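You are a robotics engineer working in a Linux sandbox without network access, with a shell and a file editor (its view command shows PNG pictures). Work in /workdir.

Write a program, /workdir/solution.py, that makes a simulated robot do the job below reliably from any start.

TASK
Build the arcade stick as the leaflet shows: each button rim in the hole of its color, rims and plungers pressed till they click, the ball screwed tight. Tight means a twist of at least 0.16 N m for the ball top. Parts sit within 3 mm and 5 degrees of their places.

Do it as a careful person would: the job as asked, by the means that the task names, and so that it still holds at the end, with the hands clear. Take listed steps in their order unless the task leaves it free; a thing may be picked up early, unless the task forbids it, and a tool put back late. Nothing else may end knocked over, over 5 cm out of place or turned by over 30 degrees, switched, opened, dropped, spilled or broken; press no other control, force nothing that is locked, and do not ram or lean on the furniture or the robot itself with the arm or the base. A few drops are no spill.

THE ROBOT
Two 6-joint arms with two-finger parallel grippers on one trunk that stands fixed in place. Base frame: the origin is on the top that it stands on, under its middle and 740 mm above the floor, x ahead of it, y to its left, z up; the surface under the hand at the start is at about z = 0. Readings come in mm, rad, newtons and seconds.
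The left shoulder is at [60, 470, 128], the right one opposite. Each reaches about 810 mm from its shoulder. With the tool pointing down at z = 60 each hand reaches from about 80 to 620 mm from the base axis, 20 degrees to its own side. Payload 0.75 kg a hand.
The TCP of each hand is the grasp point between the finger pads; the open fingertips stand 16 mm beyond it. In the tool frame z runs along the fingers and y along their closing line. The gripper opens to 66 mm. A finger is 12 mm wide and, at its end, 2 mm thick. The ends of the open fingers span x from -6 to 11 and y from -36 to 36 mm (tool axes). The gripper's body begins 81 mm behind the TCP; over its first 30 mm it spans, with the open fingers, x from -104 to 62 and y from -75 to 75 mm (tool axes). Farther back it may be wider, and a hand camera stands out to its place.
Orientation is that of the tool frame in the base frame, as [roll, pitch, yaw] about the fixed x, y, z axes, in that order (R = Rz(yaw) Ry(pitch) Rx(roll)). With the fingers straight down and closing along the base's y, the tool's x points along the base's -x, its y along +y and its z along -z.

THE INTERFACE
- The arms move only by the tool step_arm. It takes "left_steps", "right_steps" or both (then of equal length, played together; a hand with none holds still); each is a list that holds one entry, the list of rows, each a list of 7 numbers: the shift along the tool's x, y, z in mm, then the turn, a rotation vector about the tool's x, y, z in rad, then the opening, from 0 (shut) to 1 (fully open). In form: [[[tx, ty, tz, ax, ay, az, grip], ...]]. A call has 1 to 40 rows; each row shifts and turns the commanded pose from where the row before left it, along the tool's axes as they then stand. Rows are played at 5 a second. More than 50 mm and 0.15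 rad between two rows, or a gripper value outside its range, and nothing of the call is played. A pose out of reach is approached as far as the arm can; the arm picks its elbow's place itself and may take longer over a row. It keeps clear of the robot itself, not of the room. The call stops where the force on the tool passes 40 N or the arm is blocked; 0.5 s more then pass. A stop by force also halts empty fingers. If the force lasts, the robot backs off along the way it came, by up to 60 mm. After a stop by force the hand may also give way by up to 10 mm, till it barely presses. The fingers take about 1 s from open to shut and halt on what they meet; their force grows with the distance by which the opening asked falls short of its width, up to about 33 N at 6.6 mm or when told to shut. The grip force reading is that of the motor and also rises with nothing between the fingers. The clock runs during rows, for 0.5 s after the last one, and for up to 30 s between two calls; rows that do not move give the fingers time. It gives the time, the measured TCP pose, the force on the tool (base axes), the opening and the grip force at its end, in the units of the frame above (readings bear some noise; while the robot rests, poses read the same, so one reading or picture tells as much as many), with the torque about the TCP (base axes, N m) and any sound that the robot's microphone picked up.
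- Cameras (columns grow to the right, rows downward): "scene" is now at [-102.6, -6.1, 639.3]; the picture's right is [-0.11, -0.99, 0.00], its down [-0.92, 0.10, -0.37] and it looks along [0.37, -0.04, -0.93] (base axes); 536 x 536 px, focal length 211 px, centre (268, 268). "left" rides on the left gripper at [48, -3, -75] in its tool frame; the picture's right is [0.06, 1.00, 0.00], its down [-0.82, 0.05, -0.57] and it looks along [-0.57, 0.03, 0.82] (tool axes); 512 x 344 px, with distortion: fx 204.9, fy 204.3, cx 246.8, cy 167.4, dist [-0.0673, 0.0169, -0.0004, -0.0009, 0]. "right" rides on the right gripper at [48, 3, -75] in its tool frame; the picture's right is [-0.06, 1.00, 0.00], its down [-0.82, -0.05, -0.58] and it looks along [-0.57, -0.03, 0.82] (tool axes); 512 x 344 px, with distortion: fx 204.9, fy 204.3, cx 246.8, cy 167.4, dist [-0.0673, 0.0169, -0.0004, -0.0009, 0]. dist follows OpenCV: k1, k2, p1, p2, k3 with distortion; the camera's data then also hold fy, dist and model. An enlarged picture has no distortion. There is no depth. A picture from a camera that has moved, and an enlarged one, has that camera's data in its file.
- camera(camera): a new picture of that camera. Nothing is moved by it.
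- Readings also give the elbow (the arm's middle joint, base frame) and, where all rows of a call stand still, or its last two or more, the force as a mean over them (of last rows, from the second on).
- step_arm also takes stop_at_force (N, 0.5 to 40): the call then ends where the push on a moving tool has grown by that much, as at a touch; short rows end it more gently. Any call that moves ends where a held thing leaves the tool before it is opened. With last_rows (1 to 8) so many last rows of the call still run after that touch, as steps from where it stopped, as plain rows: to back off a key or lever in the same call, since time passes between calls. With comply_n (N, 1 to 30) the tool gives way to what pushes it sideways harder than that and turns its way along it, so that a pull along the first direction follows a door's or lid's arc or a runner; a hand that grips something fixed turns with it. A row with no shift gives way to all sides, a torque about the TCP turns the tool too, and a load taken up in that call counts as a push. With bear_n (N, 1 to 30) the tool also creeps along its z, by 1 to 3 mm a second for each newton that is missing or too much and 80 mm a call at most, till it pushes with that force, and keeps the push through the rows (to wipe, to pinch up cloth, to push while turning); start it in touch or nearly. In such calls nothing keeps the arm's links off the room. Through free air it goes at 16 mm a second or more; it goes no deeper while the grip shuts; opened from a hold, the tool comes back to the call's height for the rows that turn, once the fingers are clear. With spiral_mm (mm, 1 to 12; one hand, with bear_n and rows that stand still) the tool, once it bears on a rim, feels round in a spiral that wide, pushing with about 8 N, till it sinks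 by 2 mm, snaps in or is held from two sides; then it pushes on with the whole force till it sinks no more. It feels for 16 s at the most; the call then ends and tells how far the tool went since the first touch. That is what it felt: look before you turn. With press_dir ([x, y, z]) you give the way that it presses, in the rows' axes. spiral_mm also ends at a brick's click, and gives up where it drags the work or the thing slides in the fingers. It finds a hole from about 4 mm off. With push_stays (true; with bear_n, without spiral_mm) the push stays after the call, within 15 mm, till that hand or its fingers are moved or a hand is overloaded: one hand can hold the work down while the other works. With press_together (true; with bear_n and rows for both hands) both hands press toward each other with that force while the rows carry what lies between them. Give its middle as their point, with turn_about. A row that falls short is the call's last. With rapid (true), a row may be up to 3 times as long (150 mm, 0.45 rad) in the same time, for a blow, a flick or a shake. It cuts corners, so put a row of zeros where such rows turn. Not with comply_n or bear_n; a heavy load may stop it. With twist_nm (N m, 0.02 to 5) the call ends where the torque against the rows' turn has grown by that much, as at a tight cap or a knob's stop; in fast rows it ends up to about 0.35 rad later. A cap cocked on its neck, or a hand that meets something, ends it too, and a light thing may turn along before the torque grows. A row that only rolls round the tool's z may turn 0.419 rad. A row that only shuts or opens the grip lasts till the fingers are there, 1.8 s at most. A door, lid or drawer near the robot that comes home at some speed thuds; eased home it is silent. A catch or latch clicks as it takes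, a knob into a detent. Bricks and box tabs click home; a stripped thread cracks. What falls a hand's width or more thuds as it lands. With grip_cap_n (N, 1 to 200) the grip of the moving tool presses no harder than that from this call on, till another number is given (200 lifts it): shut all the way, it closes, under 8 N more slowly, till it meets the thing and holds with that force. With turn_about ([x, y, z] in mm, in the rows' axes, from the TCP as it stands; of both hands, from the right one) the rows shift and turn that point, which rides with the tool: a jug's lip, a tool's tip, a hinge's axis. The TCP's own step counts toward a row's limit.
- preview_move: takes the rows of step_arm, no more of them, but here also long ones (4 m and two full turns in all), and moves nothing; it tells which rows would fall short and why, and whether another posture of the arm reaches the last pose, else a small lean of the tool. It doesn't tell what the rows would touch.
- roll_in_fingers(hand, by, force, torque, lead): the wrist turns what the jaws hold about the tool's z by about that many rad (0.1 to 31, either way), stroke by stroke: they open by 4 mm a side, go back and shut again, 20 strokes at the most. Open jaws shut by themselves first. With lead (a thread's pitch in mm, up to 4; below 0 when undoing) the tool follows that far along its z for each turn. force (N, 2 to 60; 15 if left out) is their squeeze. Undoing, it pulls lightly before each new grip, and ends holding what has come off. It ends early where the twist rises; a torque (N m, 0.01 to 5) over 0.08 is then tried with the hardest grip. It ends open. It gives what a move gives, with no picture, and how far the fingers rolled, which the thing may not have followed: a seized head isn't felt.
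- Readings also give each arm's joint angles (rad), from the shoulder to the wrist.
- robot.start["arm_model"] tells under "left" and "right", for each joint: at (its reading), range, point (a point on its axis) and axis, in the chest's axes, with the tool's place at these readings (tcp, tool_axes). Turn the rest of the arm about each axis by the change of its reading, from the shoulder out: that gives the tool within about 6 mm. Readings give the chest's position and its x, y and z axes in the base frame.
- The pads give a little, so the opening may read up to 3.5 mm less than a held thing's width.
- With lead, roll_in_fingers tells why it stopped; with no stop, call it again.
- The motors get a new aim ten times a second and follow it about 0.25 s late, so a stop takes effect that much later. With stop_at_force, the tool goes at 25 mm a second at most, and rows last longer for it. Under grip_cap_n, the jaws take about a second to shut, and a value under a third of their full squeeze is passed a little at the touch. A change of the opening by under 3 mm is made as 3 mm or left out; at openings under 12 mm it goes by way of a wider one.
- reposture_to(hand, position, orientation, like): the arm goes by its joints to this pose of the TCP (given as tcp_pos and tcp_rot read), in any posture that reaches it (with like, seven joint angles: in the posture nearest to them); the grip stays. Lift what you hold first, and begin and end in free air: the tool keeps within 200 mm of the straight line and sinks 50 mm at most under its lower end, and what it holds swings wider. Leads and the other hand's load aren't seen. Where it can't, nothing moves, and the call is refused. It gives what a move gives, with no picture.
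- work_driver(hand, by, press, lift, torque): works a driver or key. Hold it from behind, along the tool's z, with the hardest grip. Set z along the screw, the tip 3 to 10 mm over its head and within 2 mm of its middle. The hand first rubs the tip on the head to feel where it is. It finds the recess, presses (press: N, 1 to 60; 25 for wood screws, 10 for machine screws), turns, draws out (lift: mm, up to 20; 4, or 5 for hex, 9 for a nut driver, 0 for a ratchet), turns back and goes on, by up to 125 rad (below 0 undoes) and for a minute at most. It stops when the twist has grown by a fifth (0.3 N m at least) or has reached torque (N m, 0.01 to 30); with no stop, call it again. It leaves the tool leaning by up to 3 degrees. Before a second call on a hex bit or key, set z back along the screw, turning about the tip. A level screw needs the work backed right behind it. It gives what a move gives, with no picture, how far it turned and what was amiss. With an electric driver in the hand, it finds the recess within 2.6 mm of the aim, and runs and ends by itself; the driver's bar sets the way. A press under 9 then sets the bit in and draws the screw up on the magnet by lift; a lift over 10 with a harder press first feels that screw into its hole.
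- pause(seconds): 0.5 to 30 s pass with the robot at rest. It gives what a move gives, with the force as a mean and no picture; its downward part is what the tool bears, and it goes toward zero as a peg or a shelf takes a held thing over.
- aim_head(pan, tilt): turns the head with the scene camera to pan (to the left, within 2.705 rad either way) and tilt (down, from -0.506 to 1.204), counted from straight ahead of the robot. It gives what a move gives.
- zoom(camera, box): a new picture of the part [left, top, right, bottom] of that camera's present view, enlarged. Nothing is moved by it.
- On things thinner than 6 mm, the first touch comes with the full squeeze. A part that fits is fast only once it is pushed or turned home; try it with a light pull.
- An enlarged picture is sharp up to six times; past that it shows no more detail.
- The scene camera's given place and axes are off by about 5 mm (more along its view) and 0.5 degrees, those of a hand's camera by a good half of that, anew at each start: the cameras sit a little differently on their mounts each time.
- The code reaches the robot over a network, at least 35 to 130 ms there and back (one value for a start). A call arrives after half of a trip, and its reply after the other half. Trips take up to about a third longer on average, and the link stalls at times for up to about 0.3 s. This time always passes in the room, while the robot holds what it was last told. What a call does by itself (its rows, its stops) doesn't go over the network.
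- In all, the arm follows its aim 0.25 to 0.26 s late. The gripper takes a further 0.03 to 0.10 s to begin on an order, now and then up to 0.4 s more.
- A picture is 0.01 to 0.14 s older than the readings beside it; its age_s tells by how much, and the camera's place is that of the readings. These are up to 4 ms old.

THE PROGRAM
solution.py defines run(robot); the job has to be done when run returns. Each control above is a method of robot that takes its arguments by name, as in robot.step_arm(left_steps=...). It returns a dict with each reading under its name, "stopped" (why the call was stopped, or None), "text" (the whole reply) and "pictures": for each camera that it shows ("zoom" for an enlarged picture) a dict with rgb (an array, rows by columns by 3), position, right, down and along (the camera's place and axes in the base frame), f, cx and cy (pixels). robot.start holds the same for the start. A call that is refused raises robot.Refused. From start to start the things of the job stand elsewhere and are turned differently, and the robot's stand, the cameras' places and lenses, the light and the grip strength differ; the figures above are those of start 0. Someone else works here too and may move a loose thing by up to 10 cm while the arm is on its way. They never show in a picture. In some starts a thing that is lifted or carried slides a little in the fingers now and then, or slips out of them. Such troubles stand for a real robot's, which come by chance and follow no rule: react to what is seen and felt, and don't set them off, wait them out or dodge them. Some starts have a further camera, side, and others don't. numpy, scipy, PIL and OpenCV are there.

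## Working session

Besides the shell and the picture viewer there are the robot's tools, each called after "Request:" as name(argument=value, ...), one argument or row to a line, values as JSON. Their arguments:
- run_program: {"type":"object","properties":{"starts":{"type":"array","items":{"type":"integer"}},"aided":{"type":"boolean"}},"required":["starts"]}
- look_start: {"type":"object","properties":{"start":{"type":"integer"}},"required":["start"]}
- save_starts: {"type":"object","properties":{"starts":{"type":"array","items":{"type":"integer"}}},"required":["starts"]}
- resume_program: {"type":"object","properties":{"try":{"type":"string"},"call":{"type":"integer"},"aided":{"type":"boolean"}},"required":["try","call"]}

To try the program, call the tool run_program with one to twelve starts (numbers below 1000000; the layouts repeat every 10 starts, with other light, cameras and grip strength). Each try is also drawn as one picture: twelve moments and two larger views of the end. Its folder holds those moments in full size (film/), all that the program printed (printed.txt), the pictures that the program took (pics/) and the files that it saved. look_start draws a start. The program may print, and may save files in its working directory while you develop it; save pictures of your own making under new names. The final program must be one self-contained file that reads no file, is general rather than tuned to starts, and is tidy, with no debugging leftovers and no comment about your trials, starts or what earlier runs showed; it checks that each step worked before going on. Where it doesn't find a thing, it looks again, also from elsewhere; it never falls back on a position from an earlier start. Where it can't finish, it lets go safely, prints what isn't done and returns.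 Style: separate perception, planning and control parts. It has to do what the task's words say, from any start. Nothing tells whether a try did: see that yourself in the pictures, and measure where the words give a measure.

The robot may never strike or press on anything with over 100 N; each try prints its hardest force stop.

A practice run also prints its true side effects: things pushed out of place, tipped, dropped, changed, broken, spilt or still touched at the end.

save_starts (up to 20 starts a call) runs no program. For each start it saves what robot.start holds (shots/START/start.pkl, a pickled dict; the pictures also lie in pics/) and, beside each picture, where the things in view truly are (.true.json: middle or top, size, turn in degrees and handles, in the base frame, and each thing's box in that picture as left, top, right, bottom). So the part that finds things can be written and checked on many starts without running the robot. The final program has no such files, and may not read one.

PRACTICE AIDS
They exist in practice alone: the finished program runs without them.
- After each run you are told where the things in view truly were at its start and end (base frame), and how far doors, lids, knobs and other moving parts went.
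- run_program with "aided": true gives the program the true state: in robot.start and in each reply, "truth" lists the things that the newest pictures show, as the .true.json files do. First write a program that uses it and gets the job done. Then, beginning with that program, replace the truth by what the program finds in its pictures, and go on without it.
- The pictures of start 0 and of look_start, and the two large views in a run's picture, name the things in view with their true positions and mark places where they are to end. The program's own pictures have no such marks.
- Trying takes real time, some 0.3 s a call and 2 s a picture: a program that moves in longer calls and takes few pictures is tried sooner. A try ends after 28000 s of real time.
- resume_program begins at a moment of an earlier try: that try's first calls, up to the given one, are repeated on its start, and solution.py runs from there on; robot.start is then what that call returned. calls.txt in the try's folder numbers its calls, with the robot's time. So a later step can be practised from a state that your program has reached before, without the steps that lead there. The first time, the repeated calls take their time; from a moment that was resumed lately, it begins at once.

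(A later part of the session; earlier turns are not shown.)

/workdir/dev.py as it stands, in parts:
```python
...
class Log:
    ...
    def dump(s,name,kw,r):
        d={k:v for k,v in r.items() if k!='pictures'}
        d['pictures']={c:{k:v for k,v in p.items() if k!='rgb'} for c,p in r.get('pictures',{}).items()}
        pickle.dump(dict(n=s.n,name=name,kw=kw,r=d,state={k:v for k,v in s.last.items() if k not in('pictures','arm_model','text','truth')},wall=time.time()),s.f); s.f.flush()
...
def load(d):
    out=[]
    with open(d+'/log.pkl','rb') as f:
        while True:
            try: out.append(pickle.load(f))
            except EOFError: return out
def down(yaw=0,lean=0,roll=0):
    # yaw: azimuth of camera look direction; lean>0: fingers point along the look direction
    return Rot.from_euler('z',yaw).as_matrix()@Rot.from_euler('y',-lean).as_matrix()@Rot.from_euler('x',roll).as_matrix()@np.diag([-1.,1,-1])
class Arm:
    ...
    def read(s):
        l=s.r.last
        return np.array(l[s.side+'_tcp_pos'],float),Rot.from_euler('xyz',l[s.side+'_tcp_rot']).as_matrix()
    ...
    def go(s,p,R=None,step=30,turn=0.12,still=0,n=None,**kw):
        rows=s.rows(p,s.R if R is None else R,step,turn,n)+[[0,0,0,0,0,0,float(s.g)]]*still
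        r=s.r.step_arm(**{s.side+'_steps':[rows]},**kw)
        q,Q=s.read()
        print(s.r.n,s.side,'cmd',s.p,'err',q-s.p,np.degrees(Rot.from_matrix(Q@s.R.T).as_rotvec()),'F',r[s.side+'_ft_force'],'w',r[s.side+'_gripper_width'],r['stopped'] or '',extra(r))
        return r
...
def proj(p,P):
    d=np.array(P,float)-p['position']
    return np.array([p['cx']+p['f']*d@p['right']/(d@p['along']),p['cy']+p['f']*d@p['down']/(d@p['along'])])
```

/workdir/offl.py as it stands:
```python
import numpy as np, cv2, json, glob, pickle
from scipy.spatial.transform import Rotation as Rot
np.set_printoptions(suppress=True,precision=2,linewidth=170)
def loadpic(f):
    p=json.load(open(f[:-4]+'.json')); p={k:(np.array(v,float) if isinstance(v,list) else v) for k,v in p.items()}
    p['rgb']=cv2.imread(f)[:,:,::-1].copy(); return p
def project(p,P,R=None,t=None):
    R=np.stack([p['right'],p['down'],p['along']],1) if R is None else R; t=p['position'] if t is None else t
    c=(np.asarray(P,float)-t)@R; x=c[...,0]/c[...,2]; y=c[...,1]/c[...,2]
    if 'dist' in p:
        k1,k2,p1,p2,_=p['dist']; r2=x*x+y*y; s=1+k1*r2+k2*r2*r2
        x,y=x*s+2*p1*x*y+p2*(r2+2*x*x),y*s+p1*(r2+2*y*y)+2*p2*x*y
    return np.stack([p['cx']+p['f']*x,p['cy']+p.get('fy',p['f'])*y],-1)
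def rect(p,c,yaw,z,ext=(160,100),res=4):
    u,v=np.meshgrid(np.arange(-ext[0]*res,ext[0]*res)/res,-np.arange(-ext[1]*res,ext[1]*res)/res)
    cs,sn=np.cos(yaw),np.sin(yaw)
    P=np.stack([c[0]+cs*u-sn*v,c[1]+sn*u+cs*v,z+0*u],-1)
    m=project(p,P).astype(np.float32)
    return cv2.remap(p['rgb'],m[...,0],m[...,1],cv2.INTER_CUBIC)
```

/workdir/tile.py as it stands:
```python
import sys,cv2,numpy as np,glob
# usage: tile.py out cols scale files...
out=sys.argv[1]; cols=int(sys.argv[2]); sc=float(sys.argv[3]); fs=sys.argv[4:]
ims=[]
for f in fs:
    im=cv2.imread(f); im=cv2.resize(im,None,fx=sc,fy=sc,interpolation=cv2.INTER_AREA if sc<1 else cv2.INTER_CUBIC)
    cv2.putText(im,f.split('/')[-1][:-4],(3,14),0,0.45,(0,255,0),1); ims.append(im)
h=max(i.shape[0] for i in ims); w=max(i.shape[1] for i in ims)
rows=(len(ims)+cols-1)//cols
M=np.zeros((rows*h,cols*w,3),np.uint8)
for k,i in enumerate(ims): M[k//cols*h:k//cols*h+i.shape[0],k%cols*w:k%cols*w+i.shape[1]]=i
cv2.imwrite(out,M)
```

View /workdir/a.png

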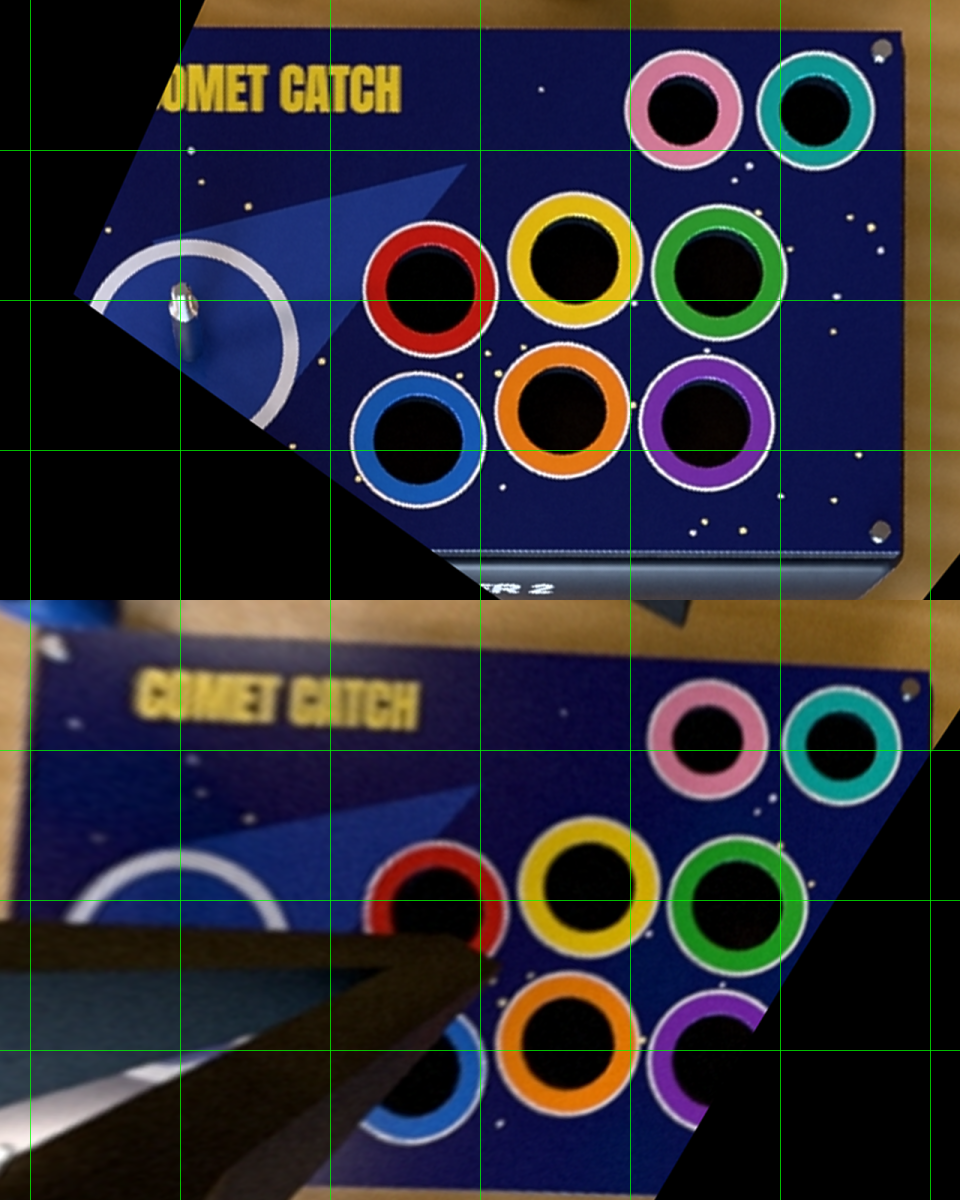

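```bash
cd /workdir; cat > fit1.py <<'E'
from offl import *
from dev import load
from scipy.optimize import least_squares
from scipy.ndimage import map_coordinates, gaussian_filter
M={'red':(-16,2,22),'yellow':(32,12,22),'green':(80,8,22),'blue':(-20,-48,22),'orange':(28,-38,22),'purple':(76,-42,22),'pink':(68,62,19),'teal':(112,62,19),'stick':(-97,-18,34.5)}
C=np.array(list(M.values()),float)
def undist(p,uv):
    K=np.array([[p['f'],0,p['cx']],[0,p.get('fy',p['f']),p['cy']],[0,0,1]])
    return cv2.undistortPointsIter(uv.reshape(-1,1,2).astype(float),K,np.array(p.get('dist',np.zeros(5))),None,None,(3,20,1e-6)).reshape(-1,2)
def onplane(xy,R,t):
    d=np.c_[xy,np.ones(len(xy))]@R.T; return (t+d*(-t[2]/d[:,2])[:,None])[:,:2]
def measure(p,R,t,S,C=C,off=0.5):
    W=p['rgb'].min(2).astype(float)
    th=np.linspace(0,2*np.pi,60,endpoint=False); s=np.arange(-S-2,S+2.01,0.1)
    out=[]
    for k,(x,y,r) in enumerate(C[:8]):
        P=np.stack([x+(r+s)[None]*np.cos(th)[:,None],y+(r+s)[None]*np.sin(th)[:,None],np.zeros((len(th),len(s)))],-1)
        uv=project(p,P,R,t)-off
        v=map_coordinates(W,[uv[...,1],uv[...,0]],order=3,cval=np.nan,mode='constant')
        v=gaussian_filter(v,(0,2))
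        rid=v[:,20:-20]-0.5*(v[:,:-40]+v[:,40:]); rm=v[:,20:-20]-np.maximum(v[:,:-40],v[:,40:])
        for i in range(len(th)):
            if np.isnan(v[i]).any(): continue
            j=np.argmax(rid[i])
            if j==0 or j==rid.shape[1]-1 or rm[i,j]<30: continue
            out.append((k,*(uv[i,j+20]+off)))
    o=np.array(out); return o[:,0].astype(int),undist(p,o[:,1:])
def resid(R,t,k,xy,C=C):
    q=onplane(xy,R,t); return (np.hypot(*(q-C[k,:2]).T)-C[k,2])
def fit(p,R,t,C=C,Ss=(8,5,3,1.5,1)):
    for S in Ss:
        k,xy=measure(p,R,t,S,C)
        f=lambda x:resid(Rot.from_rotvec(x[:3]/100).as_matrix()@R,t+x[3:],k,xy,C)
        x=least_squares(f,np.zeros(6),loss='cauchy',f_scale=S/5).x
        R=Rot.from_rotvec(x[:3]/100).as_matrix()@R; t=t+x[3:]
    return R,t,k,xy
def coarse(p,R,t):
    W=p['rgb'].min(2).astype(np.float32); W=np.clip(W-cv2.GaussianBlur(W,(0,0),4),0,40); W=cv2.GaussianBlur(W,(0,0),2)
    th=np.linspace(0,2*np.pi,30,endpoint=False)
    P=np.concatenate([np.c_[x+r*np.cos(th),y+r*np.sin(th),0*th] for x,y,r in C[:8]])
    best=(-1,)
    for dz in (-8,-4,0,4,8):
     for a in np.radians([-6,-3,0,3,6]):
      for dx in range(-20,21,2):
        for dy in range(-20,21,2):
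            R2=Rot.from_euler('z',a).as_matrix()@R; t2=t+[dx,dy,dz]
            uv=project(p,P,R2,t2).astype(int); ok=(uv>=0).all(1)&(uv[:,0]<W.shape[1])&(uv[:,1]<W.shape[0])
            s=W[uv[ok,1],uv[ok,0]].sum()
            if s>best[0]: best=(s,R2,t2)
    return best[1:]
if __name__=='__main__':
    d='runs/005_start0'; Rc=Rot.from_euler('z',-89,degrees=True).as_matrix(); tc=np.array([208,-60,50.])
    res=[]; prev=None
    for i,f in enumerate(sorted(glob.glob(d+'/pics/*right.png'))[1:]):
        p=loadpic(f); R0=Rot.from_matrix(np.stack([p['right'],p['down'],p['along']],1)).as_matrix()
        R=Rc.T@R0; t=Rc.T@(p['position']-tc)
        if i<10: R,t=coarse(p,R,t)
        else: R,t=prev
        R,t,k,xy=fit(p,R,t); prev=R,t
        e=resid(R,t,k,xy); res.append((f,p,R,t,k,xy))
        print(f[-13:],len(k),round(np.median(abs(e)),3),Rc@t+tc-p['position'],np.degrees(Rot.from_matrix(Rc@R@R0.T).as_rotvec()))
    pickle.dump(res,open('fit1.pkl','wb'))
    sub=res[:10]
    def f(x):
        C2=C.copy(); C2[1:8,:2]+=x[:14].reshape(7,2); C2[:6,2]+=x[14]; C2[6:8,2]+=x[15]
        out=[resid(Rot.from_rotvec(x[16+6*i:19+6*i]/100).as_matrix()@R,t+x[19+6*i:22+6*i],k,xy,C2) for i,(_,_,R,t,k,xy) in enumerate(sub)]
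        return np.r_[np.concatenate(out),x[:14]*0.02]
    x=least_squares(f,np.zeros(16+60),loss='cauchy',f_scale=.15).x
    print(C[1:8,:2]+x[:14].reshape(7,2),x[14:16],np.median(abs(f(x))))
E
python3 fit1.py
```

```text
023_right.png 400 0.091 [ 2.73  9.39 -5.7 ] [-1.28 -2.51  2.21]
025_right.png 342 0.091 [ 3.21  8.82 -5.69] [-1.28 -2.4   2.5 ]
027_right.png 307 0.094 [ 3.22  6.17 -6.89] [-1.2  -2.16  2.55]
030_right.png 318 0.092 [ 1.64  4.45 -7.46] [-0.98 -2.1   2.52]
032_right.png 370 0.004 [ 0.9  10.7  -4.12] [-1.16 -2.67  2.53]
035_right.png 323 0.013 [ 2.62  8.8  -4.3 ] [-1.39 -2.73  2.54]
037_right.png 369 0.01 [ 2.47  9.14 -7.2 ] [-1.12 -2.1   2.24]
040_right.png 129 0.009 [ 2.39 10.56 -6.7 ] [-1.28 -2.62  2.26]
042_right.png 271 0.005 [ 3.4   8.04 -4.8 ] [-1.48 -2.16  2.69]
044_right.png 332 0.095 [ 2.99  8.89 -5.63] [-1.27 -2.39  2.53]
046_right.png 335 0.096 [ 3.03  8.91 -5.61] [-1.28 -2.39  2.53]
049_right.png 339 0.096 [ 2.94  8.77 -5.51] [-1.25 -2.42  2.52]
051_right.png 332 0.096 [ 3.05  8.61 -5.65] [-1.23 -2.45  2.53]
053_right.png 328 0.096 [ 3.16  8.59 -5.54] [-1.24 -2.42  2.53]
055_right.png 329 0.096 [ 3.14  8.58 -5.6 ] [-1.23 -2.44  2.52]
058_right.png 329 0.096 [ 3.06  8.54 -5.63] [-1.22 -2.45  2.52]
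060_right.png 330 0.096 [ 3.09  8.62 -5.6 ] [-1.22 -2.44  2.52]
062_right.png 333 0.088 [ 3.11  8.99 -5.45] [-1.21 -2.43  2.53]
064_right.png 340 0.012 [ 2.97  8.8  -5.67] [-1.24 -2.4   2.52]
066_right.png 336 0.081 [ 2.94  8.78 -5.71] [-1.23 -2.4   2.52]
069_right.png 337 0.087 [ 2.99  8.67 -5.6 ] [-1.21 -2.41  2.54]
071_right.png 338 0.093 [ 3.08  8.82 -5.73] [-1.24 -2.39  2.52]
073_right.png 338 0.096 [ 3.08  8.93 -5.72] [-1.25 -2.39  2.52]
075_right.png 338 0.091 [ 3.19  8.75 -5.61] [-1.23 -2.41  2.52]
077_right.png 335 0.094 [ 3.04  8.89 -5.56] [-1.25 -2.39  2.54]
080_right.png 335 0.094 [ 3.11  8.87 -5.61] [-1.26 -2.37  2.54]
082_right.png 335 0.09 [ 3.07  8.98 -5.7 ] [-1.24 -2.37  2.55]
084_right.png 337 0.093 [ 3.13  8.76 -5.51] [-1.23 -2.35  2.57]
086_right.png 337 0.094 [ 3.14  8.75 -5.48] [-1.22 -2.36  2.56]
088_right.png 335 0.013 [ 3.05  8.86 -5.44] [-1.22 -2.38  2.55]
091_right.png 336 0.094 [ 3.03  8.74 -5.75] [-1.27 -2.36  2.55]
[[-15.41   2.5 ]
 [-14.72   2.81]
 [-15.68   1.28]
 [-15.09   1.78]
 [-14.4    2.09]
 [-15.3    3.46]
 [-14.69   3.79]] [-21.65 -18.7 ] 0.0006245629223122218
```

```bash
cd /workdir; cat > solution.py <<'E'
import sys; sys.path.insert(0,'/workdir')
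from dev import *
SH={'left':np.array([60,470.]),'right':np.array([60,-470.])}
def zoom_at(r,A,P,half):
    p,R=A.read(); s=1 if A.side=='left' else -1
    cam=dict(position=p+R@[48,-3*s,-75],right=R@[.06*s,1,0],down=R@[-.82,.05*s,-.57],along=R@[-.57,.03*s,.82],f=204.9,cx=246.8,cy=167.4)
    c=proj(cam,P); d=(np.array(P)-cam['position'])@cam['along']; h=max(29,half*204.9/d); w=h*1.49
    c=np.clip(c,[w,h],[512-w,344-h])
    return r.zoom(camera=A.side,box=[int(c[0]-w),int(c[1]-h),int(c[0]+w),int(c[1]+h)])
def side(r,A,P,daz=0,z=52):
    P=np.array(P,float); d=P[:2]-SH[A.side]; az=np.arctan2(d[1],d[0])+daz
    u=np.array([np.cos(az),np.sin(az),0])
    A.go([*(P-u*45)[:2],z+90],down(az,0.85))
    A.go([*(P-u*45)[:2],z],still=1)
    zoom_at(r,A,P,34)
    A.go([*(P-u*45)[:2],z+90])
    A.go([*P[:2],P[2]+90],down(az))
    A.go([*P[:2],P[2]+45],still=1)
    zoom_at(r,A,P,36)
    A.go([*P[:2],160])
def run(robot):
    r=Log(robot); L=Arm(r,'left'); R=Arm(r,'right')
    side(r,L,[327,137,12]); side(r,L,[401,266,12]); side(r,L,[188,37,75],z=110)
    L.go([300,400,250],down(0))
    side(r,R,[402,-175,12]); side(r,R,[370,-267,14]);side(r,R,[375,-475,16]); side(r,R,[303,-456,14]);side(r,R,[480,-420,10])
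    P=np.array([168,-342,9.]); R.go([168,-342,160],down(0.8)); R.go([168,-342,50]); zoom_at(r,R,P,30); R.go([168,-342,160])
E
```

```text
(no output)
```

Request:
run_program(
  starts=[0],
)

```text
start 0: the program ran to its end; ended at 87 s after 69 calls; force stops 0; side effects: none; picture: runs/006_start0/film.png
truly, at the start (base frame, mm): arcade stick case middle [208.0, -60.0, 47.0], turned -89.0 degrees; dust cover middle [370.0, -267.0, 15.0], turned -86.0 degrees; shaft sleeve middle [303.0, -456.0, 14.0], turned -64.0 degrees; red button rim middle [253.0, 264.0, 12.0], turned -81.0 degrees; yellow button rim middle [11.0, 285.0, 12.0], turned 122.0 degrees; green button rim middle [316.0, 261.0, 12.0], turned -148.0 degrees; blue button rim middle [327.0, 137.0, 12.0], turned -165.0 degrees; orange button rim middle [491.0, 220.0, 12.0], turned 63.0 degrees; purple button rim middle [70.0, 165.0, 12.0], turned -130.0 degrees; pink button rim middle [414.0, -49.0, 12.0], turned 152.0 degrees; teal button rim middle [401.0, 266.0, 12.0], turned 40.0 degrees; white plunger middle [55.0, -240.0, 11.0], turned -169.0 degrees; white plunger middle [402.0, -175.0, 11.0], turned -86.0 degrees; white plunger middle [6.0, -124.0, 11.0], turned -115.0 degrees; white plunger middle [257.0, -325.0, 11.0], turned 109.0 degrees; white plunger middle [433.0, -456.0, 11.0], turned 101.0 degrees
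truly, at the end (base frame, mm): arcade stick case middle [208.0, -60.0, 47.0], turned -89.0 degrees; dust cover middle [370.0, -267.0, 15.0], turned -86.0 degrees; shaft sleeve middle [303.0, -456.0, 14.0], turned -64.0 degrees; red button rim middle [253.0, 264.0, 12.0], turned -81.0 degrees; yellow button rim middle [11.0, 285.0, 12.0], turned 122.0 degrees; green button rim middle [316.0, 261.0, 12.0], turned -148.0 degrees; blue button rim middle [327.0, 137.0, 12.0], turned -165.0 degrees; orange button rim middle [491.0, 220.0, 12.0], turned 63.0 degrees; purple button rim middle [70.0, 165.0, 12.0], turned -130.0 degrees; pink button rim middle [414.0, -49.0, 12.0], turned 152.0 degrees; teal button rim middle [401.0, 266.0, 12.0], turned 40.0 degrees; white plunger middle [55.0, -240.0, 11.0], turned -169.0 degrees; white plunger middle [402.0, -175.0, 11.0], turned -86.0 degrees; white plunger middle [6.0, -124.0, 11.0], turned -115.0 degrees; white plunger middle [257.0, -325.0, 11.0], turned 109.0 degrees; white plunger middle [433.0, -456.0, 11.0], turned 101.0 degrees
5 6.4] [ 0.36 -0.93  0.27] F [0.8, 1.0, 4.8] w 66.0  
41 right cmd [ 370. -267.  160.] err [-0.5 -0.9 -9.9] [-0.8   1.05  0.11] F [1.2, 0.1, -7.1] w 66.0  
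42 right cmd [ 330.01 -474.29  142.  ] err [0.29 2.19 0.6 ] [0.26 0.57 0.81] F [9.5, 1.1, 2.0] w 66.0  
43 right cmd [ 330.01 -474.29   52.  ] err [3.19 1.09 3.9 ] [ 0.57 -0.7   0.06] F [0.7, -0.1, 7.4] w 66.0  
45 right cmd [ 330.01 -474.29  142.  ] err [-1.11 -0.01 -6.4 ] [0.95 0.49 0.27] F [3.6, -0.5, -8.7] w 66.0  
46 right cmd [ 375. -475.  106.] err [-2.2  0.5  1.7] [ 0.6  -0.47  0.13] F [-10.4, -0.8, -2.8] w 66.0  
47 right cmd [ 375. -475.   61.] err [0.1 0.3 5.1] [ 0.48 -0.7   0.02] F [1.5, -0.8, 6.3] w 66.0  
49 right cmd [ 375. -475.  160.] err [ -1.7   0.7 -10.4] [0.62 1.08 0.12] F [1.4, -0.8, -6.8] w 66.0  
50 right cmd [ 258.07 -458.59  142.  ] err [1.73 0.49 0.4 ] [ 0.58  0.14 -0.3 ] F [4.8, -1.4, 5.7] w 66.0  
51 right cmd [ 258.07 -458.59   52.  ] err [ 1.53  3.19 30.1 ] [ 0.3  -0.9   0.12] F [-5.0, 1.3, 7.9] w 66.0  right hand out of reach, approached as far as the arm can: row 3 (row 3: the arm would meet the robot's body; short by 25.0 mm and 0.0 rad)
53 right cmd [ 258.07 -458.59  142.  ] err [-0.57  1.79 20.9 ] [0.47 0.14 0.03] F [4.2, 1.8, -6.4] w 66.0  
54 right cmd [ 303. -456.  104.] err [-2.6  1.  25. ] [ 0.49 -0.89  0.06] F [-7.5, -0.5, -4.2] w 66.0  
55 right cmd [ 303. -456.   59.] err [ 1.5  1.1 29.3] [ 0.49 -1.    0.01] F [0.4, -0.4, 6.6] w 66.0  
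57 right cmd [ 303. -456.  160.] err [-0.5  0.9 17.9] [0.34 0.59 0.12] F [1.6, -0.2, -7.3] w 66.0  
58 right cmd [ 435.32 -425.32  142.  ] err [-0.82  1.32 29.9 ] [ 0.77 -0.2  -0.12] F [0.0, -1.7, 6.0] w 66.0  
59 right cmd [ 435.32 -425.32   52.  ] err [ 1.58  2.22 30.1 ] [ 0.72 -0.44 -0.04] F [0.6, 0.2, 6.3] w 66.0  
61 right cmd [ 435.32 -425.32  142.  ] err [-1.82  1.32 16.4 ] [0.57 0.93 0.19] F [1.5, -0.6, -8.6] w 66.0  
62 right cmd [ 480. -420.  100.] err [-1.7  1.6 27. ] [ 0.66 -0.44 -0.11] F [-13.1, -0.1, -4.1] w 66.0  
63 right cmd [ 480. -420.   55.] err [ 1.1  1.9 30.9] [ 0.67 -0.5  -0.16] F [1.4, 1.1, 5.0] w 66.0  
65 right cmd [ 480. -420.  160.] err [ 0.4  1.1 11.8] [ 0.41  1.66 -0.12] F [1.3, 0.3, -6.2] w 66.0  
66 right cmd [ 168. -342.  160.] err [ 4.4  0.1 26.3] [ 0.3  -0.43 -0.37] F [6.7, 5.8, 3.1] w 66.0  
67 right cmd [ 168. -342.   50.] err [-0.1  0.3 30.6] [ 0.68 -0.7  -0.14] F [0.2, -0.4, 6.2] w 66.0  
69 right cmd [ 168. -342.  160.] err [ 0.1  0.8 19.5] [-0.27  0.13 -0.02] F [2.8, -0.2, -6.8] w 66.0
```

```bash
cd /workdir; d=$(ls -d runs/* | tail -1); echo $d; grep -v 'w 66.0  $' $d/printed.txt; python3 tile.py a.png 3 1 $(ls $d/pics/*zoom.png | head -9); python3 tile.py b.png 3 1 $(ls $d/pics/*zoom.png | tail -n +10)
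```

```text
runs/006_start0
12 left cmd [362.38 289.1  142.  ] err [ -2.78   1.2  -48.4 ] [-0.2   0.98  0.37] F [2.2, 0.4, -10.7] w 66.0  left hand out of reach, approached as far as the arm can: row 2 (row 2: the arm can't take that pose from this posture; short by 14.0 mm and 0.0 rad)
51 right cmd [ 258.07 -458.59   52.  ] err [ 1.53  3.19 30.1 ] [ 0.3  -0.9   0.12] F [-5.0, 1.3, 7.9] w 66.0  right hand out of reach, approached as far as the arm can: row 3 (row 3: the arm would meet the robot's body; short by 25.0 mm and 0.0 rad)
```

View /workdir/a.png

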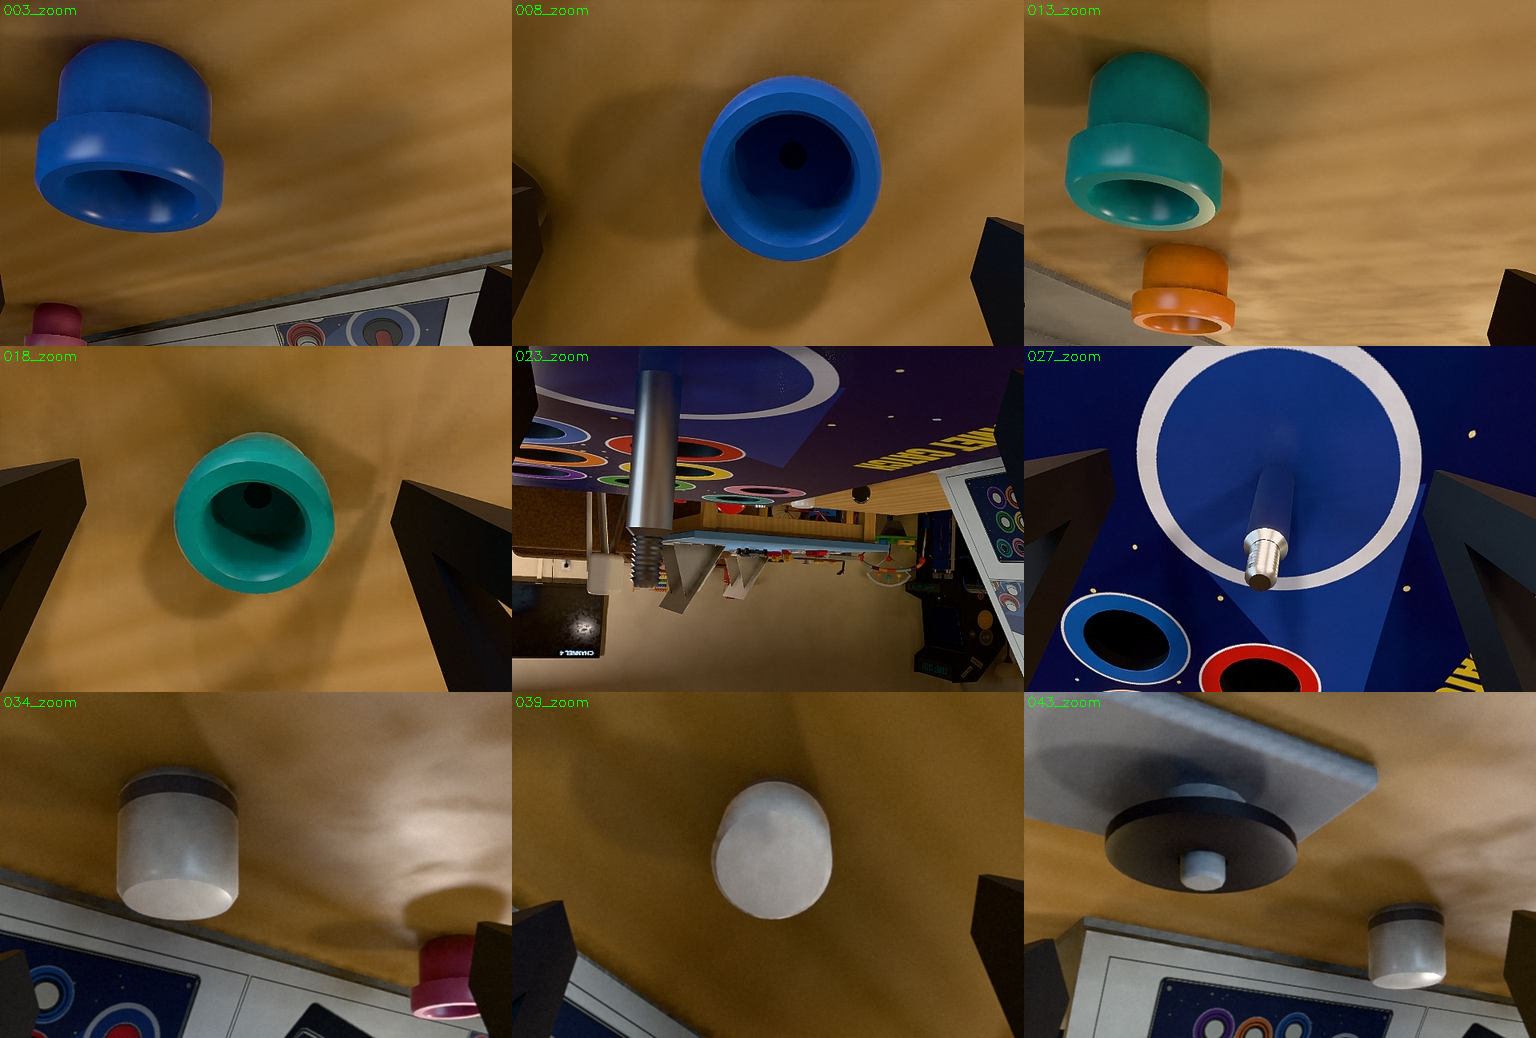

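View /workdir/b.png

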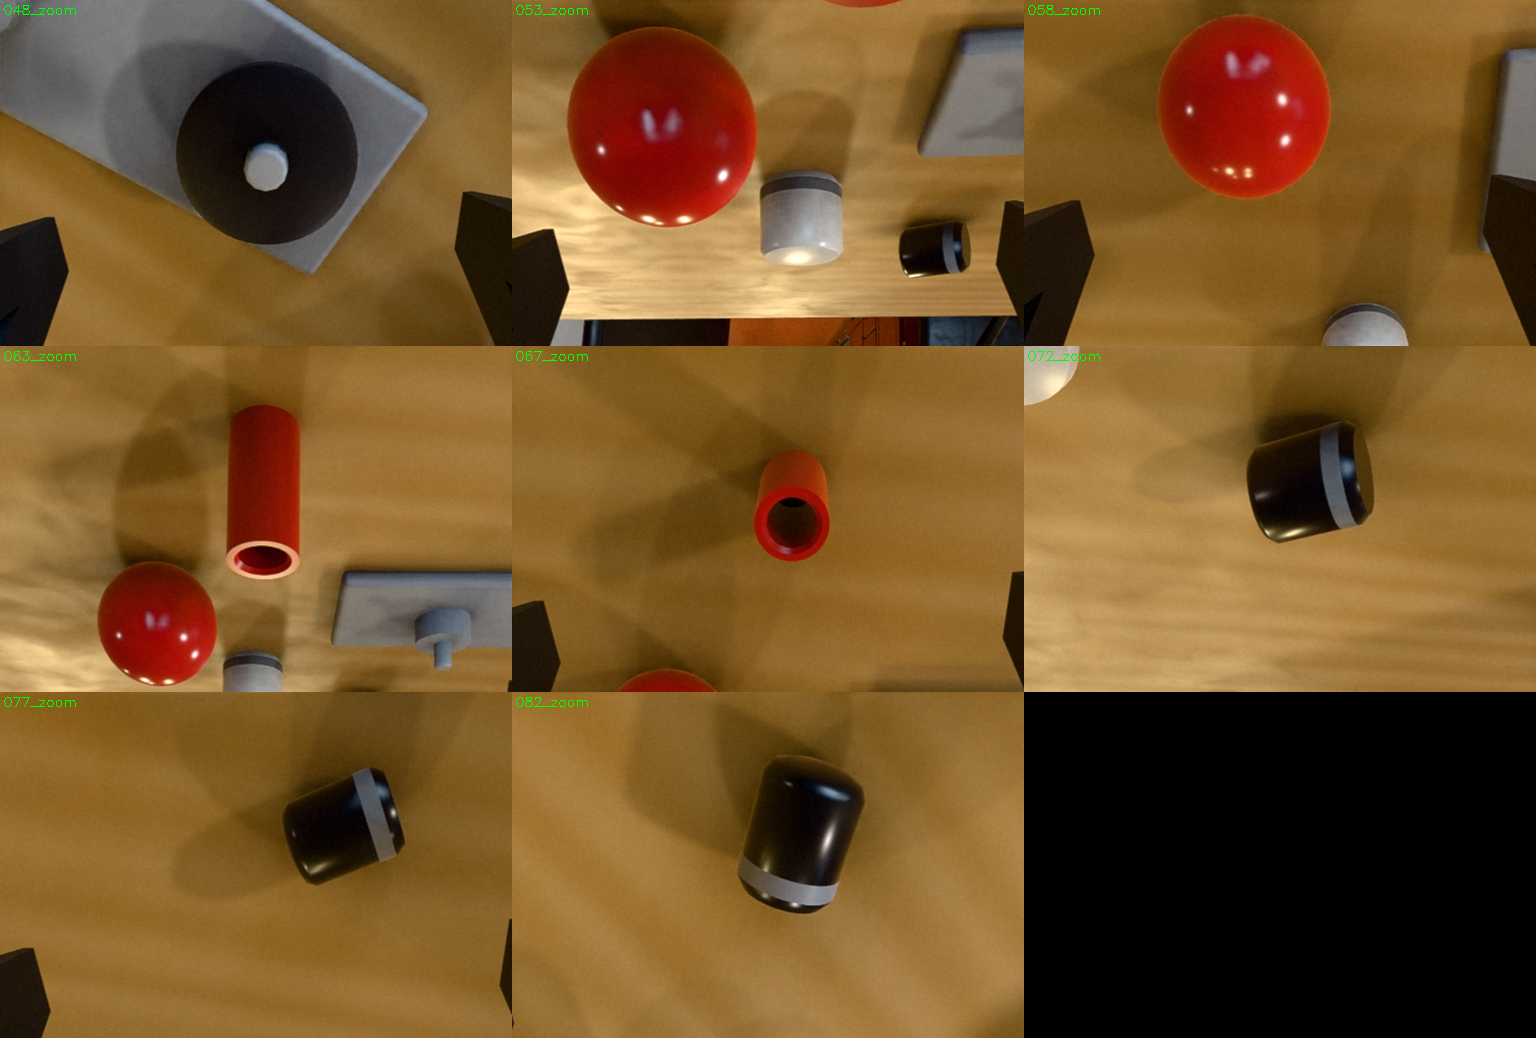

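```bash
mkdir -p /workdir/src; cd /workdir; cat > src/a_head.py <<'E'
"""Builds the arcade stick kit: rims, plungers, dust cover, sleeve and ball.

Lengths are in mm, angles in rad.  A pose is a 4 x 4 matrix.  The "world" is the base frame
as the case anchors it: each hand learns from its own pictures of the case how its true pose
differs from its readings.  The file has four parts: the kit, perception, planning, control.
"""
from dataclasses import dataclass, field

import cv2
import numpy as np
from scipy.optimize import least_squares
from scipy.spatial.transform import Rotation

UP = np.array([0.0, 0.0, 1.0])


def unit(v):
    return np.asarray(v, float) / np.linalg.norm(v)


def turn(vector):
    return cv2.Rodrigues(np.asarray(vector, float))[0]


def turn_vector(matrix):
    return Rotation.from_matrix(matrix).as_rotvec()


def pose(position=(0, 0, 0), axes=np.eye(3)):
    result = np.eye(4)
    result[:3, :3], result[:3, 3] = axes, position
    return result


def inverse(frame):
    return pose(-frame[:3, :3].T @ frame[:3, 3], frame[:3, :3].T)


def apply(frame, points):
    return np.asarray(points, float) @ frame[:3, :3].T + frame[:3, 3]


def nudge(frame, change):
    """The pose shifted by change[:3] and turned about its own origin by change[3:]."""
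    return pose(frame[:3, 3] + change[:3], turn(change[3:]) @ frame[:3, :3])


def difference(frame, other):
    """The change that nudges the other pose onto this one."""
    return np.r_[frame[:3, 3] - other[:3, 3], turn_vector(frame[:3, :3] @ other[:3, :3].T)]


def wrap(angle):
    return (angle + np.pi) % (2 * np.pi) - np.pi


def heading(angle):
    return np.array([np.cos(angle), np.sin(angle), 0.0])


def azimuth(v):
    return float(np.arctan2(v[1], v[0]))
E
cat > src/b_kit.py <<'E'


# ----------------------------------------------------------------------------------------------
# The kit.  The case's frame lies in the middle of its top, x toward the buttons, z up.
# ----------------------------------------------------------------------------------------------

CASE_TOP = 50.0
CASE_HALF = np.array([149.0, 91.0])
HOLES = {"teal": (112, 62), "pink": (68, 62), "green": (80, 8), "yellow": (32, 12),
         "red": (-16, 2), "purple": (76, -42), "orange": (28, -38), "blue": (-20, -48)}
SMALL = ("teal", "pink")
SHAFT = np.array([-97.0, -18.0, 0.0])
HUES = {"teal": 174, "pink": 340, "green": 118, "yellow": 50, "red": 3, "purple": 277,
        "orange": 27, "blue": 216}
# The white circles printed on the top: middle, radius, width of the line.
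CIRCLES = [(xy, 19.0 if name in SMALL else 22.0, 1.2) for name, xy in HOLES.items()]
CIRCLES.append((SHAFT[:2], 34.5, 5.0))
E
cat > src/c_view.py <<'E'


# ----------------------------------------------------------------------------------------------
# Perception
# ----------------------------------------------------------------------------------------------

class View:
    """A picture, its lens, and the best known pose of its camera."""

    def __init__(self, picture):
        self.rgb = np.asarray(picture["rgb"])[..., :3].astype(np.float32)
        self.size = np.array(self.rgb.shape[1::-1])
        self.focal = np.array([picture["f"], picture.get("fy") or picture["f"]], float)
        self.centre = np.array([picture["cx"], picture["cy"]], float)
        self.lens = np.array(picture["dist"], float) if "dist" in picture else np.zeros(5)
        axes = np.column_stack([picture[k] for k in ("right", "down", "along")])
        self.camera = pose(picture["position"], Rotation.from_matrix(axes).as_matrix())

    def project(self, points):
        """Pixels of the points; those behind or far beside the camera land off the picture."""
        local = apply(inverse(self.camera), points)
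        xy = local[..., :2] / np.maximum(local[..., 2:], 1e-3)
        x, y = np.moveaxis(np.clip(xy, -2.5, 2.5), -1, 0)
        k1, k2, p1, p2 = self.lens[:4]
        rr = x * x + y * y
        grow = 1 + k1 * rr + k2 * rr * rr
        xy = np.stack([x * grow + 2 * p1 * x * y + p2 * (rr + 2 * x * x),
                       y * grow + p1 * (rr + 2 * y * y) + 2 * p2 * x * y], -1)
        return self.centre + self.focal * xy

    def rays(self, pixels):
        """Directions in the world in which the pixels look."""
        xy = (np.asarray(pixels, float).reshape(-1, 1, 2) - self.centre) / self.focal
        xy = cv2.undistortPointsIter(xy, np.eye(3), self.lens, None, None, (3, 20, 1e-7))[:, 0]
        return np.column_stack([xy, np.ones(len(xy))]) @ self.camera[:3, :3].T

    def on_level(self, pixels, height):
        rays = self.rays(pixels)
        return self.camera[:3, 3] + rays * ((height - self.camera[2, 3]) / rays[:, 2:])

    def shows(self, pixels, border=1):
        return np.all((pixels > border) & (pixels < self.size - border), axis=-1)

    def sample(self, pixels, image=None):
        grid = (pixels - 0.5).astype(np.float32)
        return cv2.remap(self.rgb if image is None else image, grid, None, cv2.INTER_LINEAR,
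                         borderMode=cv2.BORDER_REPLICATE)

    def scale(self, point):
        """Pixels to the mm at a point."""
        return self.focal[0] / max(apply(inverse(self.camera), point)[2], 1.0)


def hue_sat_val(rgb):
    return cv2.split(cv2.cvtColor(rgb.astype(np.float32) / 255, cv2.COLOR_RGB2HSV))


def ramp(x, low, high):
    return np.clip((x - low) / (high - low), 0, 1)


def hue_gap(hue, other):
    return np.abs((hue - other + 180) % 360 - 180)


def ring_kernel(inner, outer):
    span = np.arange(-int(outer) - 1, int(outer) + 2)
    radius = np.hypot(*np.meshgrid(span, span))
    kernel = ramp(radius, inner - 0.5, inner + 0.5) * ramp(radius, outer + 0.5, outer - 0.5)
    return (kernel / kernel.sum()).astype(np.float32)


def search_case(view, middle, reach, yaws):
    """Coarse pose of the case from its colored rings, and how many rings speak for it."""
    cell, pad = 2.0, 75
    count = int(reach / cell) + pad
    xs, ys = np.meshgrid(*[middle[i] + cell * np.arange(-count, count + 1) for i in (0, 1)])
    pixels = view.project(np.stack([xs, ys, np.full_like(xs, CASE_TOP)], -1))
    hue, sat, val = hue_sat_val(view.sample(pixels) * view.shows(pixels)[..., None])
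    votes = {}
    for name, own in HUES.items():
        member = ramp(hue_gap(hue, own), 30, 12) * ramp(sat, 0.1, 0.3) * ramp(val, 0.15, 0.35)
        radius = 19 if name in SMALL else 22
        ring = cv2.filter2D(member, -1, ring_kernel((radius - 6) / cell, (radius - 1) / cell))
        around = cv2.filter2D(member, -1, ring_kernel((radius + 1) / cell, (radius + 6) / cell))
        votes[name] = np.maximum(ring - around, 0)
    best, side = (-1.0, None), 2 * (count - pad) + 1
    for yaw in yaws:
        axes, total = turn(UP * yaw), 0
        for name, xy in HOLES.items():
            col, row = pad + np.round(axes[:2, :2] @ xy / cell).astype(int)
            total = total + votes[name][row:row + side, col:col + side]
        row, col = np.unravel_index(np.argmax(total), total.shape)
        if total[row, col] > best[0]:
            at = row + pad, col + pad
            best = float(total[row, col]), pose([xs[at], ys[at], CASE_TOP], axes)
    return best[1], best[0]


def peak_of(scores):
    """For each row, the place of its highest score, to a fraction of a step."""
    rows = np.arange(len(scores))
    at = np.clip(np.argmax(scores, axis=1), 1, scores.shape[1] - 2)
    before, top, after = (scores[rows, at + k] for k in (-1, 0, 1))
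    inside = (top >= before) & (top >= after)
    bend = np.minimum(before - 2 * top + after, -1e-9)
    return at + np.clip(0.5 * (before - after) / bend, -0.5, 0.5), np.where(inside, top, -np.inf)


def trace_circles(view, case, slack):
    """Pixels on the printed white circles near where they should be, with each one's circle."""
    step = 0.1
    white = view.rgb.min(axis=2)
    found, owners = [], []
    for middle, radius, width in CIRCLES:
        angles = np.linspace(0, 2 * np.pi, int(radius * 2.5), endpoint=False)
        spokes = np.stack([np.cos(angles), np.sin(angles), 0 * angles], -1)
        flank = int((width / 2 + 1.3) / step)
        reach = int(slack / step) + flank + 8
        offsets = step * np.arange(-reach, reach + 1)
        origin = np.r_[middle, 0]
        pixels = view.project(apply(case, origin + spokes[:, None] * (radius + offsets)[:, None]))
        seen = view.shows(pixels).all(axis=1)
        if seen.sum() < 5:
            continue
        profile = view.sample(pixels[seen], white)
        line = cv2.blur(profile, (int(width / step) | 1, 1))[:, flank + 8:-flank - 8]
        ground = cv2.blur(profile, (11, 1))
        sides = np.maximum(ground[:, 8:-2 * flank - 8], ground[:, 2 * flank + 8:-8])
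        at, _ = peak_of(line)
        index = np.arange(len(at)), np.round(at).astype(int)
        good = (line - sides)[index] > np.maximum(10, 0.15 * line[index])
        good &= (at > 1) & (at < line.shape[1] - 2)
        radii = radius + offsets[flank + 8] + step * at[good]
        found.append(view.project(apply(case, origin + spokes[seen][good] * radii[:, None])))
        owners.append(np.tile(np.r_[middle, radius], (good.sum(), 1)))
    if not found:
        return np.zeros((0, 2)), np.zeros((0, 3))
    return np.concatenate(found), np.concatenate(owners)


def fit_case(view, guess, shift=3.0, tilt=0.02, slacks=(3.5, 2.0, 1.0)):
    """The case's pose as the view sees it, and the number of points that lie on its circles.

    Shift and tilt tell how far off the guess is likely to be."""
    eye = view.camera[:3, 3]
    spread = np.r_[[shift] * 3, [tilt] * 3]
    case, change, fitting = guess, np.zeros(6), 0
    grain = max(0.06, 0.15 / view.scale(guess[:3, 3]))

    def moved(change):
        return pose(eye + change[:3], turn(change[3:])) @ pose(-eye) @ guess

    for slack in slacks:
        pixels, owners = trace_circles(view, case, slack)
        if len(pixels) < 25:
            return guess, 0
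        rays = view.rays(pixels)

        def misses(change):
            back = inverse(moved(change))
            start, along = apply(back, eye), rays @ back[:3, :3].T
            hits = start[:2] - along[:, :2] * (start[2] / along[:, 2:])
            return np.linalg.norm(hits - owners[:, :2], axis=1) - owners[:, 2]

        soft = max(slack / 5, 1.5 * grain)
        change = robust_fit(misses, change, spread, soft, 3 * grain)
        case = moved(change)
        fitting = int(np.sum(np.abs(misses(change)) < 3.5 * grain))
    return case, fitting


def robust_fit(misses, start, spread, soft, noise, rounds=6):
    """Least squares that heeds misses beyond soft ever less; spread is a prior around zero."""
    x = np.array(start, float)
    for _ in range(rounds):
        now = misses(x)
        slopes = np.column_stack([(misses(x + 1e-3 * step) - now) / 1e-3
                                  for step in np.diag(spread)])
        weighted = slopes.T / (1 + (now / soft) ** 2) / noise ** 2
        x -= spread * np.linalg.solve(weighted @ slopes + np.eye(len(x)),
                                      weighted @ now + x / spread)
    return x
E
cat > build.sh <<'E'
#!/bin/bash
cd /workdir; cat src/[a-y]_*.py > core.py
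E
chmod +x build.sh; ./build.sh
cat > t_case.py <<'E'
from core import *
import pickle,json,time
np.set_printoptions(suppress=True,precision=2,linewidth=170)
for s in range(20):
    d=pickle.load(open(f'shots/{s}/start.pkl','rb')); t=json.load(open(f'shots/{s}/pics/000_scene.true.json'))['things'][0]
    v=View(d['pictures']['scene']); t0=time.time()
    c,sc=search_case(v,(270,0),220,np.radians(np.arange(0,360,2)))
    t1=time.time(); c2,n=fit_case(v,c,5,0.01)
    print(s,round(sc,2),c[:3,3]-t['centre'],round(np.degrees(wrap(azimuth(c[:3,0])-np.radians(t['yaw']))),1),n,c2[:3,3]-t['centre'],round(t1-t0,2),round(time.time()-t1,2))
E
python3 t_case.py
```

```text
0 6.33 [-6. -4.  3.] 1.0 198 [-4.46 -4.15 -0.64] 0.13 0.05
1 6.32 [-14.   2.   3.] 1.0 209 [-8.59  2.28 -6.09] 0.12 0.05
2 5.48 [ 0. -8.  3.] 0.0 197 [-4.93 -7.08  9.17] 0.12 0.05
3 6.17 [-1.  1.  3.] -1.0 197 [ 1.34 -0.53 -4.35] 0.11 0.05
4 6.24 [-1.  0.  3.] 0.0 196 [-1.67  0.86  3.17] 0.12 0.06
5 6.18 [ 5. -4.  3.] 1.0 198 [ 7.59 -2.76 -0.48] 0.12 0.05
6 3.19 [ 5. -3.  3.] -1.0 61 [ 5.83 -4.09  3.33] 0.11 0.05
7 6.18 [-6. -4.  3.] -1.0 249 [  1.88  -5.8  -10.32] 0.12 0.05
8 6.63 [2. 6. 3.] 1.0 311 [-0.62  5.24  5.17] 0.12 0.05
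9 6.97 [-7.  5.  3.] 1.0 274 [-3.12  5.27 -0.58] 0.12 0.05
10 6.28 [ 2. -2.  3.] 1.0 306 [ 7.41 -3.99 -4.52] 0.12 0.06
11 6.19 [-2. -2.  3.] 1.0 152 [ 2.78 -2.38 -0.82] 0.12 0.05
12 6.48 [ -8. -12.   3.] 0.0 201 [ -3.82 -11.02  -2.76] 0.12 0.05
13 5.82 [5. 3. 3.] 1.0 226 [ 6.85  1.53 -2.1 ] 0.12 0.06
14 5.51 [ 5. -4.  3.] 0.0 271 [ 2.61 -3.45  7.12] 0.12 0.05
15 5.05 [-27.   4.   3.] -1.0 60 [-26.02   4.09   4.46] 0.12 0.05
16 5.77 [ 1. -3.  3.] 1.0 127 [ 3.77 -1.51 -1.32] 0.11 0.05
17 5.75 [ 4. -2.  3.] -1.0 144 [ 1.58 -1.18  4.46] 0.11 0.05
18 6.28 [6. 2. 3.] 1.0 237 [ 9.61  1.65 -3.41] 0.12 0.06
19 6.45 [-9.  3.  3.] 1.0 157 [ -0.73   3.41 -10.35] 0.12 0.05
```

```bash
cd /workdir; cat > solution.py <<'E'
import sys; sys.path.insert(0,'/workdir')
from dev import *
import core
SH={'left':np.array([60,470.]),'right':np.array([60,-470.])}
def zoom_at(r,A,P,half):
    p,R=A.read(); s=1 if A.side=='left' else -1
    cam=dict(position=p+R@[48,-3*s,-75],right=R@[.06*s,1,0],down=R@[-.82,.05*s,-.57],along=R@[-.57,.03*s,.82],f=204.9,cx=246.8,cy=167.4)
    c=proj(cam,P); d=(np.array(P)-cam['position'])@cam['along']; h=min(165,max(29,half*204.9/d)); w=h*1.49
    c=np.clip(c,[w,h],[512-w,344-h])
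    return r.zoom(camera=A.side,box=[int(c[0]-w),int(c[1]-h),int(c[0]+w),int(c[1]+h)])
def run(robot):
    r=Log(robot); L=Arm(r,'left'); R=Arm(r,'right')
    case,_=core.search_case(core.View(robot.start['pictures']['scene']),(270,0),220,np.radians(np.arange(0,360,2)))
    P=core.apply(case,[30,0,0]); rng=np.random.default_rng(0)
    R.go([300,-400,250]); L.go([300,400,250])
    print(r.preview_move(left_steps=[[[10,0,0,0,0,0,1],[0,-700,0,0,0,0,1]]])['text'])
    for A,s in ((L,-1),(R,1)):
        k=0
        for az in (0,25,50,75):
            for rad in (230,380,520)[::1 if k%2==0 else -1]:
              q=np.r_[SH[A.side]+rad*np.array([np.cos(np.radians(az)),s*np.sin(np.radians(az))]),0]
              if q[0]>385 and abs(q[1])<300: continue
              if np.hypot(*q[:2])<190: continue
              for j in range(2):
                q[2]=rng.choice([140,200]); d=P-q
                yaw=np.arctan2(d[1],d[0])
                a=s*np.radians(az)
                if np.hypot(*d[:2])<100: yaw=a
                yaw=a+np.clip(core.wrap(yaw-a)+rng.uniform(-.4,.4),-2.3,2.3)
                lean=rng.uniform(-.15,.15) if j else 0
                if np.hypot(*d[:2])>330: q[2]=200
                R2=down(yaw,lean)
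                if np.linalg.norm(Rot.from_matrix(A.R.T@R2).as_rotvec())>2: A.go(A.p,down(a),turn=.15)
                A.go(q,R2,step=45,turn=.15,still=1)
                zoom_at(r,A,P,110)
            k+=1
        A.go([300,-s*400,250],down(0))
    R.go([*core.apply(case,[50,0,0])[:2],140],down(1.0),still=2)
    r.camera(camera='right'); r.zoom(camera='right',box=[100,0,400,200])
E
```

```text
(no output)
```

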